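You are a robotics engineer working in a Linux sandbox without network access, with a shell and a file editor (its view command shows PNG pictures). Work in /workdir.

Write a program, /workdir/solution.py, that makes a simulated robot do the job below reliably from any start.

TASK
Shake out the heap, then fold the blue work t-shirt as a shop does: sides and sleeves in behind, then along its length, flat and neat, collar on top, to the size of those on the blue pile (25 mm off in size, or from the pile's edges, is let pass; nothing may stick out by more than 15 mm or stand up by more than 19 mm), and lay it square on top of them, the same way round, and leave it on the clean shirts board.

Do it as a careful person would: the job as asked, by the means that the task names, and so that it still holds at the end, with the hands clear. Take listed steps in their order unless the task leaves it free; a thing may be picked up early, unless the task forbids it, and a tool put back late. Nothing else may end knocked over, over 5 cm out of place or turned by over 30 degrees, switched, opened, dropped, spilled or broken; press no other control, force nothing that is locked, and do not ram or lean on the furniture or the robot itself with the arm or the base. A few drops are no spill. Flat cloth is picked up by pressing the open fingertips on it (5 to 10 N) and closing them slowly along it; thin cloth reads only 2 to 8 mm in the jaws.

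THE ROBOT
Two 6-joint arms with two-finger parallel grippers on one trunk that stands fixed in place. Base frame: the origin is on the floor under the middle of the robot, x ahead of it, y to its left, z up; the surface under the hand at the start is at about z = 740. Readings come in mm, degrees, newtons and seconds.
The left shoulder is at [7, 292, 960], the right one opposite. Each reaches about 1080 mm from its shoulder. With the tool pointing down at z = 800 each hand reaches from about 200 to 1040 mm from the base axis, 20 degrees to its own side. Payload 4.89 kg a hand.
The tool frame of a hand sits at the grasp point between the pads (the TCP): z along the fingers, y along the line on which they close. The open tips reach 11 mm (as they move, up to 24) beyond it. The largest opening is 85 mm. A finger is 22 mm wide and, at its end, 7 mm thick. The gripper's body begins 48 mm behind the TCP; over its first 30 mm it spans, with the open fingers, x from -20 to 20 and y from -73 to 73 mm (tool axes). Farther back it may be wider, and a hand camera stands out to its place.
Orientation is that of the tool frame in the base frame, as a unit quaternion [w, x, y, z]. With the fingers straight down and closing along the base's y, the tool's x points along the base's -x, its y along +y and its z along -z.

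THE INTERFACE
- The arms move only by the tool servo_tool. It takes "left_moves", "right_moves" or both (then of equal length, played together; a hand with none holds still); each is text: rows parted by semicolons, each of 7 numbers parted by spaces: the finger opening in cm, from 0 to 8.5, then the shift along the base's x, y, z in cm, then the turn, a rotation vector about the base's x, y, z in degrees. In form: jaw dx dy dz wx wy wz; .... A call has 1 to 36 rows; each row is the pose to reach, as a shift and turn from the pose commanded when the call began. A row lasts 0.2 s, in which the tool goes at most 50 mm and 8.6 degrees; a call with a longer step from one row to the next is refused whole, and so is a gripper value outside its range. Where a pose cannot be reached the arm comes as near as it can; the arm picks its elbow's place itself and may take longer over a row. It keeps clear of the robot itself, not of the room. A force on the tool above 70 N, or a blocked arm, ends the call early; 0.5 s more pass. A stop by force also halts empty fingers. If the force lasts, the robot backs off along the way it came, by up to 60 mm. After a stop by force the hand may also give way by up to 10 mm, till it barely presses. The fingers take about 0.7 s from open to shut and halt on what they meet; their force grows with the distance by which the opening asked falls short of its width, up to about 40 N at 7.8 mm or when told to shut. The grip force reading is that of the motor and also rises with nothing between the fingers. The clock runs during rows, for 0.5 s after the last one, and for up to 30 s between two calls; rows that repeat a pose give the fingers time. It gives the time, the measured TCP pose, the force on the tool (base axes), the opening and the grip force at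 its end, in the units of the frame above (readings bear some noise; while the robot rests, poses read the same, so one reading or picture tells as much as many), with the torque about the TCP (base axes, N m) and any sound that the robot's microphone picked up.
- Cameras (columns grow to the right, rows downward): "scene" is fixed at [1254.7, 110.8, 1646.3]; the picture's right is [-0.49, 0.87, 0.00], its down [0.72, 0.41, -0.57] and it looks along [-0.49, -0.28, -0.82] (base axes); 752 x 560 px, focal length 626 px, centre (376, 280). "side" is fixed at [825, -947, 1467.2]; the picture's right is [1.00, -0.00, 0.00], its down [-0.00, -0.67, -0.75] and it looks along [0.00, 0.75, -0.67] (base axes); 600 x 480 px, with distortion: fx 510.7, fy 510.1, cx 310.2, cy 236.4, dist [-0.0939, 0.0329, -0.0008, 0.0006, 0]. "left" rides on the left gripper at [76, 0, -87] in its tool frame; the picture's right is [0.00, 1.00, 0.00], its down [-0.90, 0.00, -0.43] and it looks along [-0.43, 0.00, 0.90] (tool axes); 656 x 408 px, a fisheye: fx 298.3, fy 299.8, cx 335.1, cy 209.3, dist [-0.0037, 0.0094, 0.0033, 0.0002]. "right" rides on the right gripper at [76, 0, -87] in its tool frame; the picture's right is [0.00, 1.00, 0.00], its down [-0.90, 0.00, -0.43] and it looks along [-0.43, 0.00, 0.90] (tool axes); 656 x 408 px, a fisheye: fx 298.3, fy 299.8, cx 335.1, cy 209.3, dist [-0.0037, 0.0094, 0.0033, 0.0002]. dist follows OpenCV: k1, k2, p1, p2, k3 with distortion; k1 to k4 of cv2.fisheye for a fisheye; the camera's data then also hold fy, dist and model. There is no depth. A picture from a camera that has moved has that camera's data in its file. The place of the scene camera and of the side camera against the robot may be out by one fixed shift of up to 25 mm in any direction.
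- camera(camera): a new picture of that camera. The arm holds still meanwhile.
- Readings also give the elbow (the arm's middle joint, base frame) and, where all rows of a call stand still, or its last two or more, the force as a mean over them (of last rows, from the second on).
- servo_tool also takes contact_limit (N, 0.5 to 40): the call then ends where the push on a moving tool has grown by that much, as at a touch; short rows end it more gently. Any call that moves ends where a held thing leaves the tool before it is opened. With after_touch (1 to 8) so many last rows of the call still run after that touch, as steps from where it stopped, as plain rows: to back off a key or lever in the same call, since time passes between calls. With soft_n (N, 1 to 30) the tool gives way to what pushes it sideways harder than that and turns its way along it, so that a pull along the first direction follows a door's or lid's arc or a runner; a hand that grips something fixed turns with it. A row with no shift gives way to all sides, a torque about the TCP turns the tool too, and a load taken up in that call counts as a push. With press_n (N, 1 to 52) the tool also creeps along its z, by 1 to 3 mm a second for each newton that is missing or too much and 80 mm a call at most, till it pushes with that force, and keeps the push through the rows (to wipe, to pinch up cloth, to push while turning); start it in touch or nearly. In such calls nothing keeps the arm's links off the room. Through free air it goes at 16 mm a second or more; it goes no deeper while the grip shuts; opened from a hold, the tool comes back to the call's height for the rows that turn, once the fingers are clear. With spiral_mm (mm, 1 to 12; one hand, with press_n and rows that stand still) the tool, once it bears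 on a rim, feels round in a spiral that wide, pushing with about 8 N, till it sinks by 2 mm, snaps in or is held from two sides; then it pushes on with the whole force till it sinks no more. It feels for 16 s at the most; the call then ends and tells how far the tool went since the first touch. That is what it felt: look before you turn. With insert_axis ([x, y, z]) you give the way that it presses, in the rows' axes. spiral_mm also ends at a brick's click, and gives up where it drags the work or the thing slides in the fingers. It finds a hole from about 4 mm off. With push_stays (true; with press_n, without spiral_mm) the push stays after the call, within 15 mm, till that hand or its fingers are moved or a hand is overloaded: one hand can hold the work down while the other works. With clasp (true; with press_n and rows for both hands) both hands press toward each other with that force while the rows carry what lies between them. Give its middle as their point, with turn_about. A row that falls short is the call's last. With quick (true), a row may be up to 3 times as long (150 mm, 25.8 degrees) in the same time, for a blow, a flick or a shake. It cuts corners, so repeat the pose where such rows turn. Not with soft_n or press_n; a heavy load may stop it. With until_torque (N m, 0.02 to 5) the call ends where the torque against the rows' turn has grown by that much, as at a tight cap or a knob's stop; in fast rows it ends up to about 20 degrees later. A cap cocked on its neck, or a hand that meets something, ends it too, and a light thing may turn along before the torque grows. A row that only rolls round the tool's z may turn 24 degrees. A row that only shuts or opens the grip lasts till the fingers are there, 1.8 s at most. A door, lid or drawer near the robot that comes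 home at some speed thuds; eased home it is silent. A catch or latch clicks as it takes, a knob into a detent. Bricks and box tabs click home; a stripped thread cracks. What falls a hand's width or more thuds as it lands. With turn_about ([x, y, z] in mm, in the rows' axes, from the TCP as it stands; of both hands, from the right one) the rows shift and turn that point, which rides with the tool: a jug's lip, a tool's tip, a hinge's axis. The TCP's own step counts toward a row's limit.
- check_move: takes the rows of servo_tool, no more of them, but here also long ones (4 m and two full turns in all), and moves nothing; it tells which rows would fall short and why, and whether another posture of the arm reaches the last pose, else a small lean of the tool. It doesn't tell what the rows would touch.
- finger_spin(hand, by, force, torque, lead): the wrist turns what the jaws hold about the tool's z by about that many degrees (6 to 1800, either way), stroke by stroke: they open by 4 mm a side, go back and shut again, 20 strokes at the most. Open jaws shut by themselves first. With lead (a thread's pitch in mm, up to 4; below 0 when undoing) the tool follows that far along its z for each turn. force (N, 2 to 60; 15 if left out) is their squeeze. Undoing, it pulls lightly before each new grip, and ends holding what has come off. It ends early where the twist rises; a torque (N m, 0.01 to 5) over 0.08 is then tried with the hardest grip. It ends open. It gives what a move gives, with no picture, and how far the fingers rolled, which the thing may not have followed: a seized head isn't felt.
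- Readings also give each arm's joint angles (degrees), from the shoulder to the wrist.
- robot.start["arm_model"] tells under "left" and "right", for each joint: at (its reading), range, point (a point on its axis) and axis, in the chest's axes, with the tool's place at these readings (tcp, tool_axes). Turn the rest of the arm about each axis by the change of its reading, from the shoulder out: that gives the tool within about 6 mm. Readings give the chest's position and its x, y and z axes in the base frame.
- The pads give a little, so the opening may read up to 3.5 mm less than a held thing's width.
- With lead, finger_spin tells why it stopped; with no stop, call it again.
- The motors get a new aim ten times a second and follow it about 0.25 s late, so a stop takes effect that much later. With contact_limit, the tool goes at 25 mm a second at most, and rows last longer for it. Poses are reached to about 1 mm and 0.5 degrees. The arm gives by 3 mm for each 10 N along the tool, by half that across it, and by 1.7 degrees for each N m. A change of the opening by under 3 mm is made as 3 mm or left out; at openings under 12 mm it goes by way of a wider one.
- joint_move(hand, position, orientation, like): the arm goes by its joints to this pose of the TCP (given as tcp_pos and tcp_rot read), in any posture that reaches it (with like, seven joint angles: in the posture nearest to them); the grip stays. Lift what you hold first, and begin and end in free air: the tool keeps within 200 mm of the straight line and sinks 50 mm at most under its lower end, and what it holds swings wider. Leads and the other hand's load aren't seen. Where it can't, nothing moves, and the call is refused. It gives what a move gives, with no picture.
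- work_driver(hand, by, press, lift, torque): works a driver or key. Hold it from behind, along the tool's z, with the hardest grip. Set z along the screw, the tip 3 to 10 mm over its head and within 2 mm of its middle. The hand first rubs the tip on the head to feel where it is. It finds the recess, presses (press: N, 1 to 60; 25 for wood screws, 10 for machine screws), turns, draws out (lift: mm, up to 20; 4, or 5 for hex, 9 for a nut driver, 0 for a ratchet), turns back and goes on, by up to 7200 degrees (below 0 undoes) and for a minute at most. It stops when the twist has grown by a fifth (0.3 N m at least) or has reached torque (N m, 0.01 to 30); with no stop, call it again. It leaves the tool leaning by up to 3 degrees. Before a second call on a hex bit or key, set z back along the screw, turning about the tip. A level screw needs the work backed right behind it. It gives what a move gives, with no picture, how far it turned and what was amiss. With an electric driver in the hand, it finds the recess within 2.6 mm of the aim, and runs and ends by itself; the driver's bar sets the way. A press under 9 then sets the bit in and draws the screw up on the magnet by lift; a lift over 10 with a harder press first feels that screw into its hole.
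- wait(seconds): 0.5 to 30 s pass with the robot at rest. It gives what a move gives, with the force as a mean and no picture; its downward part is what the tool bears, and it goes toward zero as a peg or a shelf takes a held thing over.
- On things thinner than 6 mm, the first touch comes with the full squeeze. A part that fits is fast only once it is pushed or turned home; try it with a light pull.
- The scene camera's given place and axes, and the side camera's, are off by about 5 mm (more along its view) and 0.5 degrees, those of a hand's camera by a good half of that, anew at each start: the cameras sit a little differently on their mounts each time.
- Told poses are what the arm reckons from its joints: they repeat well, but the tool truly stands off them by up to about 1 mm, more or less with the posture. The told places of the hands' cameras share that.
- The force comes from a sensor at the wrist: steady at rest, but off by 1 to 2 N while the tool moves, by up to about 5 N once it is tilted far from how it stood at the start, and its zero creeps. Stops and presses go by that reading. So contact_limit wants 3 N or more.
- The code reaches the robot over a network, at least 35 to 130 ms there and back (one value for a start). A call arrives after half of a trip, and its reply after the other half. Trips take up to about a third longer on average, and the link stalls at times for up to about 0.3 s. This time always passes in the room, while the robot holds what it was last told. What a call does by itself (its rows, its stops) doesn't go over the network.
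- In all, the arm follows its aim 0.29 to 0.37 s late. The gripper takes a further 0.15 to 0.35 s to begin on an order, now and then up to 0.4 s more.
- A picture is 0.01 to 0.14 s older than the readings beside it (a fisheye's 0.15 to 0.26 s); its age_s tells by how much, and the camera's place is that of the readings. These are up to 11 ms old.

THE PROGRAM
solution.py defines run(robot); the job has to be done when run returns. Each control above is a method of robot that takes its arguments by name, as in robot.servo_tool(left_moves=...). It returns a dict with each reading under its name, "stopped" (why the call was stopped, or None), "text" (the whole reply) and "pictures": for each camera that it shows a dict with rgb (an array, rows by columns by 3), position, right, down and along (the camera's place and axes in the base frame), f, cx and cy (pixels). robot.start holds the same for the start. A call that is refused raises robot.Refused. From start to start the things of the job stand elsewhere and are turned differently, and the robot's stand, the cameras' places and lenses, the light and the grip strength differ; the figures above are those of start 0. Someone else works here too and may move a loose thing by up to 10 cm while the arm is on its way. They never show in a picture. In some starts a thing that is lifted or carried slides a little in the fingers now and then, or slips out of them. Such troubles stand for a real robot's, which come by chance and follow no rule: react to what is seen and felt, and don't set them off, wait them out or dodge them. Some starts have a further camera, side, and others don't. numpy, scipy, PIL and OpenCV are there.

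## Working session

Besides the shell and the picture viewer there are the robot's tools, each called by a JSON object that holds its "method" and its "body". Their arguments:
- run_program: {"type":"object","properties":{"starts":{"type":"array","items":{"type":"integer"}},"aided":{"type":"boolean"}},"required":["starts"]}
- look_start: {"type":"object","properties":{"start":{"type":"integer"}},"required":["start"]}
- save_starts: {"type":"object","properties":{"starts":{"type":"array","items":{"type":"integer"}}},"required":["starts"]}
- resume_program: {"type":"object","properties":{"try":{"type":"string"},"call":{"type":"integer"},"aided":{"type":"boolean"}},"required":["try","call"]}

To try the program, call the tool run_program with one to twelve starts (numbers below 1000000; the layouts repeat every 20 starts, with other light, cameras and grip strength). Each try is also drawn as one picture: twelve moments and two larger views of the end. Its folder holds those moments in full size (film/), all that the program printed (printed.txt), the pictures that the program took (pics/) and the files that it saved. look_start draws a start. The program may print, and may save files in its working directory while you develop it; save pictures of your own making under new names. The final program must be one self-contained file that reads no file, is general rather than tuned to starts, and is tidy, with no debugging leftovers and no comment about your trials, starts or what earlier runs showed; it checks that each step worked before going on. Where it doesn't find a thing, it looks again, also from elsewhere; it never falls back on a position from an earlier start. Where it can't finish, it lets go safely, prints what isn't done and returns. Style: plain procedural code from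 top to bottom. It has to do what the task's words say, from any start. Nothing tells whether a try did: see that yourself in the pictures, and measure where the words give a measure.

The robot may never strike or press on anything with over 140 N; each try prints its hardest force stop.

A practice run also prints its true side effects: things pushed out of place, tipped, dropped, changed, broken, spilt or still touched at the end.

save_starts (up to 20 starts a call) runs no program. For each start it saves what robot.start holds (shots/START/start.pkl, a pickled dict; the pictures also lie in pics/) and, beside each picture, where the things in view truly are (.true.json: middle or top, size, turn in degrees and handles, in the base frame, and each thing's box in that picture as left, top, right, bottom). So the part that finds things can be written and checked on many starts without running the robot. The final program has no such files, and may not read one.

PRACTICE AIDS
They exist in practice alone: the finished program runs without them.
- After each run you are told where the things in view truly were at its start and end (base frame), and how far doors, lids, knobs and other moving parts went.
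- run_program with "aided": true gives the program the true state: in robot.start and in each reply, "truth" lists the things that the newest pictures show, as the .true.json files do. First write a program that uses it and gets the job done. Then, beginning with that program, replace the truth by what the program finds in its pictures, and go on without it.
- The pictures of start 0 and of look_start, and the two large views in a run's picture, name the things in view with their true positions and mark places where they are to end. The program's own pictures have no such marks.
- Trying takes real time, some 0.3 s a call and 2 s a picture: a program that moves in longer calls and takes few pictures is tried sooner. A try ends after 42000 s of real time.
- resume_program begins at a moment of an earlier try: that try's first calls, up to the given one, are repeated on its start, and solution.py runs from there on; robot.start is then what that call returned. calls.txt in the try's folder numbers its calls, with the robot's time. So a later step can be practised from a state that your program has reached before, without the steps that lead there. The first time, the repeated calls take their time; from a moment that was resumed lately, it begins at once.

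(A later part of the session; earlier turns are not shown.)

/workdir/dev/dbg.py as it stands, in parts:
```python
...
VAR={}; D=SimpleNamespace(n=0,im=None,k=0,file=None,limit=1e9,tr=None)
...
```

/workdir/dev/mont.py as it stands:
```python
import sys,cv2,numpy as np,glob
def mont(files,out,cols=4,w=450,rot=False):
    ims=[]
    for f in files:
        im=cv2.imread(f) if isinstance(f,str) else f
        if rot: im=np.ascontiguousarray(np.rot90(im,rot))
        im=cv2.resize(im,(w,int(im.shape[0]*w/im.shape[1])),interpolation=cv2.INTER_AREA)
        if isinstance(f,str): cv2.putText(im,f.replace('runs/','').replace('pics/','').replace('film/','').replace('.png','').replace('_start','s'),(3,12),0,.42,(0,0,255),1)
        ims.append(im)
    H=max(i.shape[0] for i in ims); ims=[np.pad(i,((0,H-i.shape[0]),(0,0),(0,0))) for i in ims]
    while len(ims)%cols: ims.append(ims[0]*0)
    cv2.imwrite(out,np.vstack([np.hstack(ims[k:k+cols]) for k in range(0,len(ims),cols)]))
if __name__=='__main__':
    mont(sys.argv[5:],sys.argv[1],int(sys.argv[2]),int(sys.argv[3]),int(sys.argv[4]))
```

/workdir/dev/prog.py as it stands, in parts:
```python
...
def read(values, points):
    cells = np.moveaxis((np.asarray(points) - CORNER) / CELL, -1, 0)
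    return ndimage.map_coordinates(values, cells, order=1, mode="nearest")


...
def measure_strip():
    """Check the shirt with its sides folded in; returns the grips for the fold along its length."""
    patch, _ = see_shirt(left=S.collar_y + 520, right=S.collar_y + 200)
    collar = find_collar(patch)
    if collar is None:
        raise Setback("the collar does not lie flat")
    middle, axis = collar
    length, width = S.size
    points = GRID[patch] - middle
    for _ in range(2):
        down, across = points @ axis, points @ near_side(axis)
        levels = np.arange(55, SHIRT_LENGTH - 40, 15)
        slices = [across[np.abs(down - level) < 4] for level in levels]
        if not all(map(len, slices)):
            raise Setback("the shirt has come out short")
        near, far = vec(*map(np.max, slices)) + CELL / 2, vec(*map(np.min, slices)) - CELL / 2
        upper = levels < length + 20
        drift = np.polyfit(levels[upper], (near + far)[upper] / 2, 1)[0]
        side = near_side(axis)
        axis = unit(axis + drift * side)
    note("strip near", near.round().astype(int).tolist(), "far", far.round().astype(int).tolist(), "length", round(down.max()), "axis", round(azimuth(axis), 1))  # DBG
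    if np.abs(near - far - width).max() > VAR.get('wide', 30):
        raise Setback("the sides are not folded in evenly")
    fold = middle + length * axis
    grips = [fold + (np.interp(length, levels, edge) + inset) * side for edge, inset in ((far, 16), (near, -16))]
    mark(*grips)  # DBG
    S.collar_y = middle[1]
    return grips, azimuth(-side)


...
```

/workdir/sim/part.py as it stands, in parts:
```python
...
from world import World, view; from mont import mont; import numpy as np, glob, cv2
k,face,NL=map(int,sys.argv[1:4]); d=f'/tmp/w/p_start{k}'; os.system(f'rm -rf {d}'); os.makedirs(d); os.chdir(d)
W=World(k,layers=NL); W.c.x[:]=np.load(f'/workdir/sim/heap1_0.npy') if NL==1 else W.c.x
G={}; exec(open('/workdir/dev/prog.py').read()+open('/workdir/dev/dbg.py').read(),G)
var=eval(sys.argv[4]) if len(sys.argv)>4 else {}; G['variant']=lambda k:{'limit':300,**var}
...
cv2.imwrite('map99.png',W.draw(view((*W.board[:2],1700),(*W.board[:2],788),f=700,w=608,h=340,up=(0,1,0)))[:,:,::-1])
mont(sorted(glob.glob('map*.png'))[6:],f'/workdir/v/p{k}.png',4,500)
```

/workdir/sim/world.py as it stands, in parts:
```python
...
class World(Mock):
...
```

View /workdir/v/p0.png

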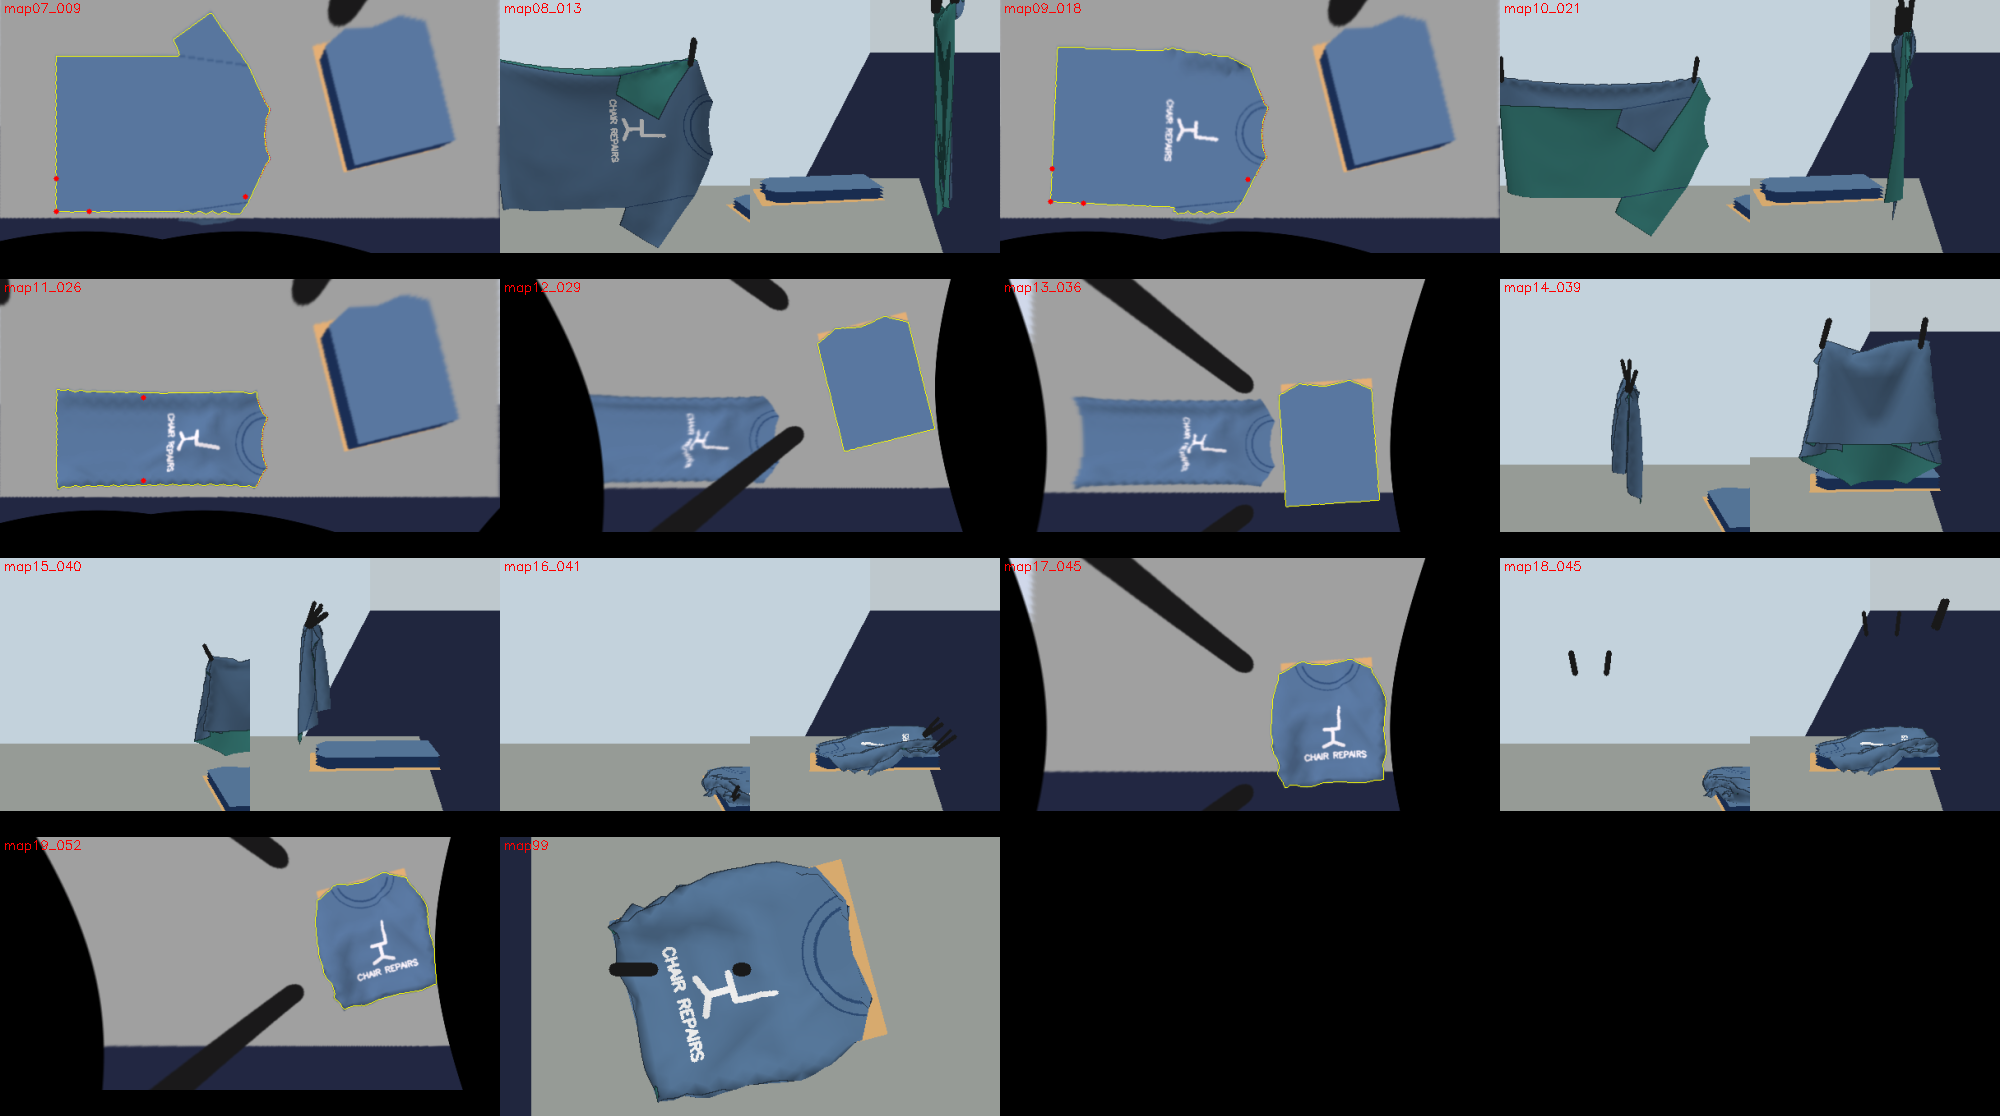

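```bash
cd /workdir; for k in 0 1 2 3 4 5 6 9 10 11; do echo $k; tail -4 runs/006_start$k/log.txt | cut -c1-170; done; python3 dev/mont.py v/a.png 4 500 0 $(for k in 0 1 2 3 4 5 6 9 10 11; do ls runs/006_start$k/pics/*_scene.png | tail -1; done)
```

```text
0
       T [[1096,273,742],[887,544,742],[622,204,741],[901,106,747],[857,16,742]] 0.6 792.0
 54 [ 3425s t=84.7] snap left right scene side l:[649,558,1249] F[0,0,-1] w85.3 g0.1 r:[651,93,1248] F[-1,0,0] w85.3 g0.0 hardest press of base, trunk or arm so far: 32 N
       T [[1096,273,742],[887,544,742],[622,204,741],[901,106,747],[857,16,742]] 0.6 792.0
07:47:20
1
 31 [ 2708s t=55.8] let go l:[941,581,764] F[-2,1,-2] w3.2 g34.6 r:[600,200,1200] F[0,0,0] w85.1 g0.2 the right forearm leant on something, up to 5 N hardest press of bas
       T [[938,581,743],[628,326,742],[913,-146,746],[900,498,741],[812,161,758]] 0.32 803.0
 35 [ 2732s t=55.8] snap right left scene side l:[941,581,764] F[-2,1,-2] w3.2 g34.6 r:[600,200,1200] F[0,0,0] w85.1 g0.2 the right forearm leant on something, up to 5 N 
       T [[938,581,743],[628,326,742],[913,-146,746],[900,498,741],[812,161,758]] 0.32 803.0
2
 29 [ 2517s t=54.0] let go l:[990,447,850] F[-1,0,1] w6.8 g24.0 r:[600,200,1200] F[1,-2,0] w84.9 g0.0
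       T [[673,539,742],[582,74,703],[957,-80,763],[984,441,817],[919,204,742]] 0.62 904.0
 33 [ 2544s t=54.0] snap right left scene side l:[990,447,850] F[-1,0,1] w6.8 g24.0 r:[600,200,1200] F[1,-2,0] w84.9 g0.0
       T [[673,539,742],[582,74,703],[957,-80,763],[984,441,817],[919,204,742]] 0.62 904.0
3
       T [[884,521,763],[851,654,742],[656,207,741],[782,131,753],[793,58,750]] 0.41 803.0
 54 [ 3663s t=87.7] snap left right scene side l:[649,557,1249] F[0,-1,0] w85.2 g0.0 r:[651,94,1248] F[0,0,-1] w85.2 g0.1 stops so far: 2, the hardest at 70 N
       T [[884,521,763],[851,654,742],[656,207,741],[782,131,753],[793,58,750]] 0.41 803.0
07:50:24
4
       T [[1105,461,741],[935,579,742],[583,218,689],[903,102,760],[852,11,742]] 0.58 805.0
 54 [ 3499s t=82.0] snap left right scene side l:[648,561,1250] F[-1,0,0] w84.8 g0.0 r:[652,91,1248] F[0,-1,0] w85.1 g0.0 stops so far: 2, the hardest at 70 N
       T [[1105,461,741],[935,579,742],[583,218,689],[903,102,760],[852,11,742]] 0.58 805.0
07:47:39
5
       T [[1093,298,749],[913,633,742],[585,208,688],[889,103,754],[844,2,742]] 0.62 807.0
 54 [ 3298s t=79.1] snap left right scene side l:[648,560,1252] F[-2,-1,-1] w84.7 g0.2 r:[653,91,1249] F[-2,1,0] w85.1 g0.0 stops so far: 2, the hardest at 70 N
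       T [[1093,298,749],[913,633,742],[585,208,688],[889,103,754],[844,2,742]] 0.62 807.0
07:45:15
6
       T [[847,482,742],[1084,283,751],[905,111,745],[581,218,697],[851,9,742]] 0.56 797.0
 54 [ 3221s t=74.2] snap left right scene side l:[648,560,1250] F[0,0,0] w85.1 g0.0 r:[652,90,1247] F[0,-2,0] w85.1 g0.0 stops so far: 2, the hardest at 70 N
       T [[847,482,742],[1084,283,751],[905,111,745],[581,218,697],[851,9,742]] 0.56 797.0
07:43:51
9
       T [[1067,798,763],[884,575,742],[665,142,745],[957,431,780],[933,274,762]] 0.47 804.0
 54 [ 3465s t=84.9] snap left right scene side l:[649,558,1250] F[-1,-1,0] w85.2 g0.1 r:[651,94,1247] F[0,0,-2] w84.8 g0.1 stops so far: 2, the hardest at 70 N
       T [[1067,798,763],[884,575,742],[665,142,745],[957,431,780],[933,274,762]] 0.47 804.0
07:48:02
10
       T [[380,408,2],[565,342,2],[600,631,1],[519,547,12],[524,483,2]] 0.2 97.0
 55 [ 3542s t=86.7] snap left right scene side l:[651,553,1246] F[0,1,0] w84.8 g0.0 r:[652,95,1246] F[0,0,0] w85.1 g0.2 stops so far: 3, the hardest at 84 N
       T [[380,408,2],[565,342,2],[600,631,1],[519,547,12],[524,483,2]] 0.2 97.0
07:49:19
11
       T [[775,632,742],[1018,319,758],[904,101,746],[613,134,741],[864,4,743]] 0.58 793.0
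 80 [ 4339s t=126.2] snap left right scene side l:[649,556,1250] F[0,0,0] w85.2 g0.0 r:[651,95,1248] F[0,0,0] w84.8 g0.1
       T [[775,632,742],[1018,319,758],[904,101,746],[613,134,741],[864,4,743]] 0.58 793.0
08:01:43
```

View /workdir/v/a.png

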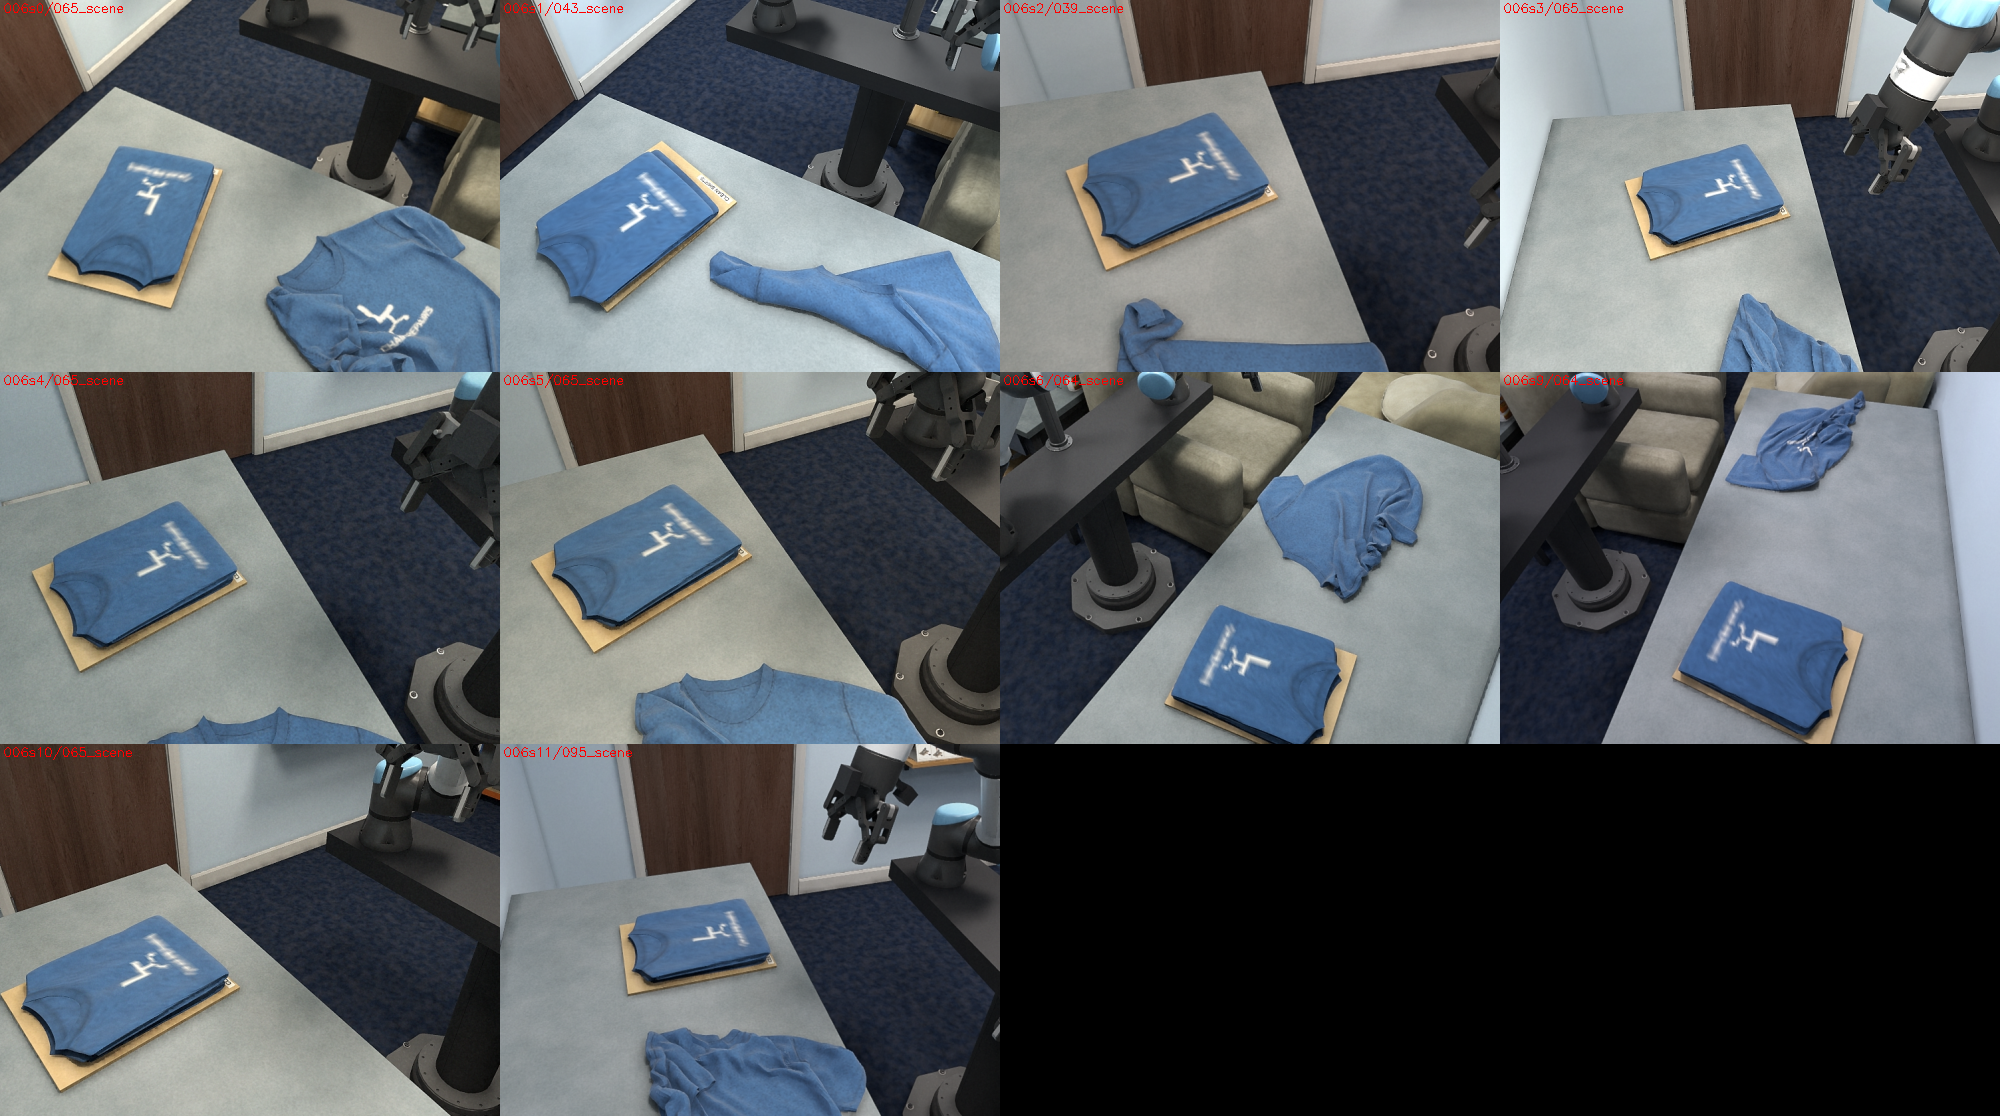

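```bash
cd /workdir; python3 - <<'E'
s=open('dev/prog.py').read()
s=s.replace("for edge, inset in ((far, 16), (near, -16))]","for edge, inset in ((far, VAR.get('inset', 45)), (near, -VAR.get('inset', 45)))]")
open('dev/prog.py','w').write(s)
s=open('sim/part.py').read()
s=s.replace("d=f'/tmp/w/p_start{k}'","tag=os.environ.get('TAG','p'); d=f'/tmp/w/{tag}_start{k}'").replace("f'/workdir/v/p{k}.png'","f'/workdir/v/{tag}{k}.png'").replace("W=World(k,layers=NL)","W=World(k,layers=NL,bend=float(os.environ.get('BEND',2.5)))")
open('sim/part.py','w').write(s)
E
for b in 2.5 0.8; do for i in "16 40" "55 70"; do for j in $i; do (TAG=i${j}b$b BEND=$b timeout 570 python3 sim/part.py 9 1 1 "{'inset':$j}" 2>&1 | grep -v 'close\|clasp' | sed "s/^/$b $j /" | cut -c1-150) & done; wait; done; done
```

```text
2.5 16 WARN call 19 of 3 rows {('right', 'arms6-6'): (26, 2)} {'left': [597.0, 300.0, 1203.0]}
2.5 16 WARN call 29 of 13 rows {('right', 'arms3-4'): (19, 7), ('right', 'arms1-4'): (26, 10)} {'left': [887.0, 320.0, 767.0], 'right': [628.0, 323.0,
2.5 16 WARN call 30 of 13 rows {('right', 'arms1-4'): (28, 0)} {'left': [887.0, 320.0, 767.0], 'right': [628.0, 323.0, 768.0]}
2.5 16 WARN call 31 of 14 rows {('right', 'arms3-4'): (11, 13)} {'left': [880.0, 192.0, 1205.0], 'right': [628.0, 188.0, 1205.0]}
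2.5 16 WARN call 32 of 24 rows {('right', 'arms3-4'): (15, 0)} {'left': [929.0, -87.0, 1187.0], 'right': [952.0, -352.0, 1194.0]}
2.5 16 t 85 board [ 925. -443.  -12.] along -199.0 185.0 across -208.0 188.0 top 842.0
2.5 40 WARN call 19 of 3 rows {('right', 'arms6-6'): (26, 2)} {'left': [597.0, 300.0, 1203.0]}
2.5 40 WARN call 29 of 13 rows {('right', 'arms3-4'): (1, 8), ('right', 'arms1-4'): (29, 9)} {'left': [863.0, 320.0, 767.0], 'right': [650.0, 323.0, 7
2.5 40 WARN call 31 of 14 rows {('right', 'arms3-4'): (-3, 4)} {'left': [858.0, 192.0, 1205.0], 'right': [651.0, 187.0, 1205.0]}
2.5 40 WARN call 32 of 22 rows {('right', 'arms3-4'): (10, 0)} {'left': [930.0, -110.0, 1186.0], 'right': [951.0, -329.0, 1194.0]}
2.5 40 WARN call 40 of 24 rows {('left', 'reach'): (818, 23)} {'left': [780.0, -267.0, 769.0], 'right': [717.0, -590.0, 768.0]}
2.5 40 t 84 board [ 878. -452.  -10.] along -124.0 287.0 across -154.0 192.0 top 881.0
2.5 70 WARN call 19 of 3 rows {('right', 'arms6-6'): (26, 2)} {'left': [597.0, 300.0, 1203.0]}
2.5 70 WARN call 29 of 13 rows {('right', 'arms3-3'): (8, 7), ('right', 'arms3-4'): (-18, 8)} {'left': [833.0, 321.0, 767.0], 'right': [677.0, 322.0, 
2.5 70 WARN call 30 of 13 rows {('right', 'arms3-4'): (11, 12)} {'left': [833.0, 321.0, 767.0], 'right': [677.0, 322.0, 769.0]}
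2.5 70 WARN call 31 of 15 rows {('right', 'arms3-4'): (-38, 5)} {'left': [829.0, 192.0, 1206.0], 'right': [680.0, 186.0, 1204.0]}
2.5 70 WARN call 32 of 22 rows {('right', 'arms3-4'): (9, 0), ('right', 'arms5-4'): (16, 2)} {'left': [931.0, -139.0, 1184.0], 'right': [949.0, -299.0
2.5 70 WARN call 33 of 29 rows {('right', 'arms5-4'): (2, 28)} {'left': [558.0, -177.0, 823.0], 'right': [569.0, -325.0, 823.0]}
2.5 70 t 85 board [ 926. -436.  -12.] along -188.0 181.0 across -156.0 144.0 top 859.0
2.5 55 WARN call 19 of 3 rows {('right', 'arms6-6'): (26, 2)} {'left': [597.0, 300.0, 1203.0]}
2.5 55 WARN call 29 of 13 rows {('right', 'arms3-4'): (-9, 8)} {'left': [848.0, 320.0, 767.0], 'right': [663.0, 322.0, 769.0]}
2.5 55 WARN call 30 of 13 rows {('right', 'arms3-4'): (24, 12)} {'left': [848.0, 320.0, 767.0], 'right': [663.0, 322.0, 769.0]}
2.5 55 WARN call 31 of 15 rows {('right', 'arms3-4'): (-23, 5)} {'left': [844.0, 192.0, 1205.0], 'right': [665.0, 187.0, 1205.0]}
2.5 55 WARN call 32 of 22 rows {('right', 'arms3-4'): (8, 0)} {'left': [930.0, -125.0, 1185.0], 'right': [950.0, -314.0, 1194.0]}
2.5 55 t 85 board [ 927. -444.  -11.] along -203.0 184.0 across -168.0 164.0 top 853.0
0.8 40 WARN call 19 of 3 rows {('right', 'arms6-6'): (26, 2)} {'left': [597.0, 300.0, 1203.0]}
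0.8 40 WARN call 29 of 13 rows {('right', 'arms3-4'): (-2, 8), ('right', 'arms1-4'): (30, 9)} {'left': [861.0, 319.0, 767.0], 'right': [650.0, 321.0, 
0.8 40 WARN call 31 of 14 rows {('right', 'arms3-4'): (-7, 4)} {'left': [855.0, 191.0, 1205.0], 'right': [651.0, 186.0, 1205.0]}
0.8 40 WARN call 32 of 22 rows {('right', 'arms3-4'): (10, 0)} {'left': [930.0, -112.0, 1186.0], 'right': [951.0, -328.0, 1194.0]}
0.8 40 t 85 board [ 925. -454.  -12.] along -197.0 181.0 across -157.0 177.0 top 863.0
0.8 16 WARN call 19 of 3 rows {('right', 'arms6-6'): (26, 2)} {'left': [597.0, 300.0, 1203.0]}
0.8 16 WARN call 29 of 13 rows {('right', 'arms3-4'): (17, 8), ('right', 'arms1-4'): (27, 10)} {'left': [885.0, 319.0, 767.0], 'right': [628.0, 321.0,
0.8 16 WARN call 30 of 13 rows {('right', 'arms1-4'): (29, 0)} {'left': [885.0, 319.0, 767.0], 'right': [628.0, 321.0, 768.0]}
0.8 16 WARN call 31 of 14 rows {('right', 'arms3-4'): (11, 13)} {'left': [878.0, 191.0, 1205.0], 'right': [628.0, 186.0, 1205.0]}
0.8 16 WARN call 32 of 24 rows {('right', 'arms3-4'): (15, 0)} {'left': [930.0, -89.0, 1187.0], 'right': [953.0, -351.0, 1194.0]}
0.8 16 t 85 board [ 922. -448.  -14.] along -192.0 186.0 across -184.0 205.0 top 842.0
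0.8 70 WARN call 19 of 3 rows {('right', 'arms6-6'): (26, 2)} {'left': [597.0, 300.0, 1203.0]}
0.8 70 WARN call 29 of 13 rows {('right', 'arms3-3'): (9, 7), ('right', 'arms3-4'): (-22, 8)} {'left': [831.0, 320.0, 767.0], 'right': [677.0, 321.0, 
0.8 70 WARN call 30 of 13 rows {('right', 'arms3-4'): (5, 12)} {'left': [831.0, 320.0, 767.0], 'right': [677.0, 321.0, 769.0]}
0.8 70 WARN call 31 of 15 rows {('right', 'arms3-4'): (-40, 5)} {'left': [827.0, 191.0, 1206.0], 'right': [680.0, 185.0, 1204.0]}
0.8 70 WARN call 32 of 22 rows {('right', 'arms3-4'): (9, 0), ('right', 'arms5-4'): (14, 2)} {'left': [932.0, -141.0, 1183.0], 'right': [949.0, -298.0
0.8 70 WARN call 33 of 29 rows {('right', 'arms5-4'): (-1, 17)} {'left': [559.0, -179.0, 823.0], 'right': [569.0, -324.0, 823.0]}
0.8 70 t 85 board [ 933. -431.  -12.] along -193.0 175.0 across -167.0 129.0 top 856.0
0.8 55 WARN call 19 of 3 rows {('right', 'arms6-6'): (26, 2)} {'left': [597.0, 300.0, 1203.0]}
0.8 55 WARN call 29 of 13 rows {('right', 'arms3-4'): (-12, 8)} {'left': [846.0, 320.0, 767.0], 'right': [664.0, 321.0, 769.0]}
0.8 55 WARN call 30 of 13 rows {('right', 'arms3-4'): (18, 12)} {'left': [846.0, 320.0, 767.0], 'right': [664.0, 321.0, 769.0]}
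0.8 55 WARN call 31 of 15 rows {('right', 'arms3-4'): (-26, 4)} {'left': [841.0, 191.0, 1206.0], 'right': [665.0, 185.0, 1205.0]}
0.8 55 WARN call 32 of 22 rows {('right', 'arms3-4'): (8, 0)} {'left': [931.0, -126.0, 1185.0], 'right': [950.0, -313.0, 1194.0]}
0.8 55 WARN call 33 of 28 rows {('right', 'arms5-4'): (29, 27)} {'left': [558.0, -164.0, 823.0], 'right': [571.0, -339.0, 823.0]}
0.8 55 t 85 board [ 927. -435.  -12.] along -189.0 178.0 across -155.0 147.0 top 862.0
```

```bash
cd /workdir; python3 dev/mont.py v/a.png 4 500 0 $(for t in i16b0.8 i40b0.8 i55b0.8 i70b0.8; do ls /tmp/w/${t}_start9/map*.png | tail -7 | sed -n '1p;3p;4p;7p'; done)
```

```text
(no output)
```

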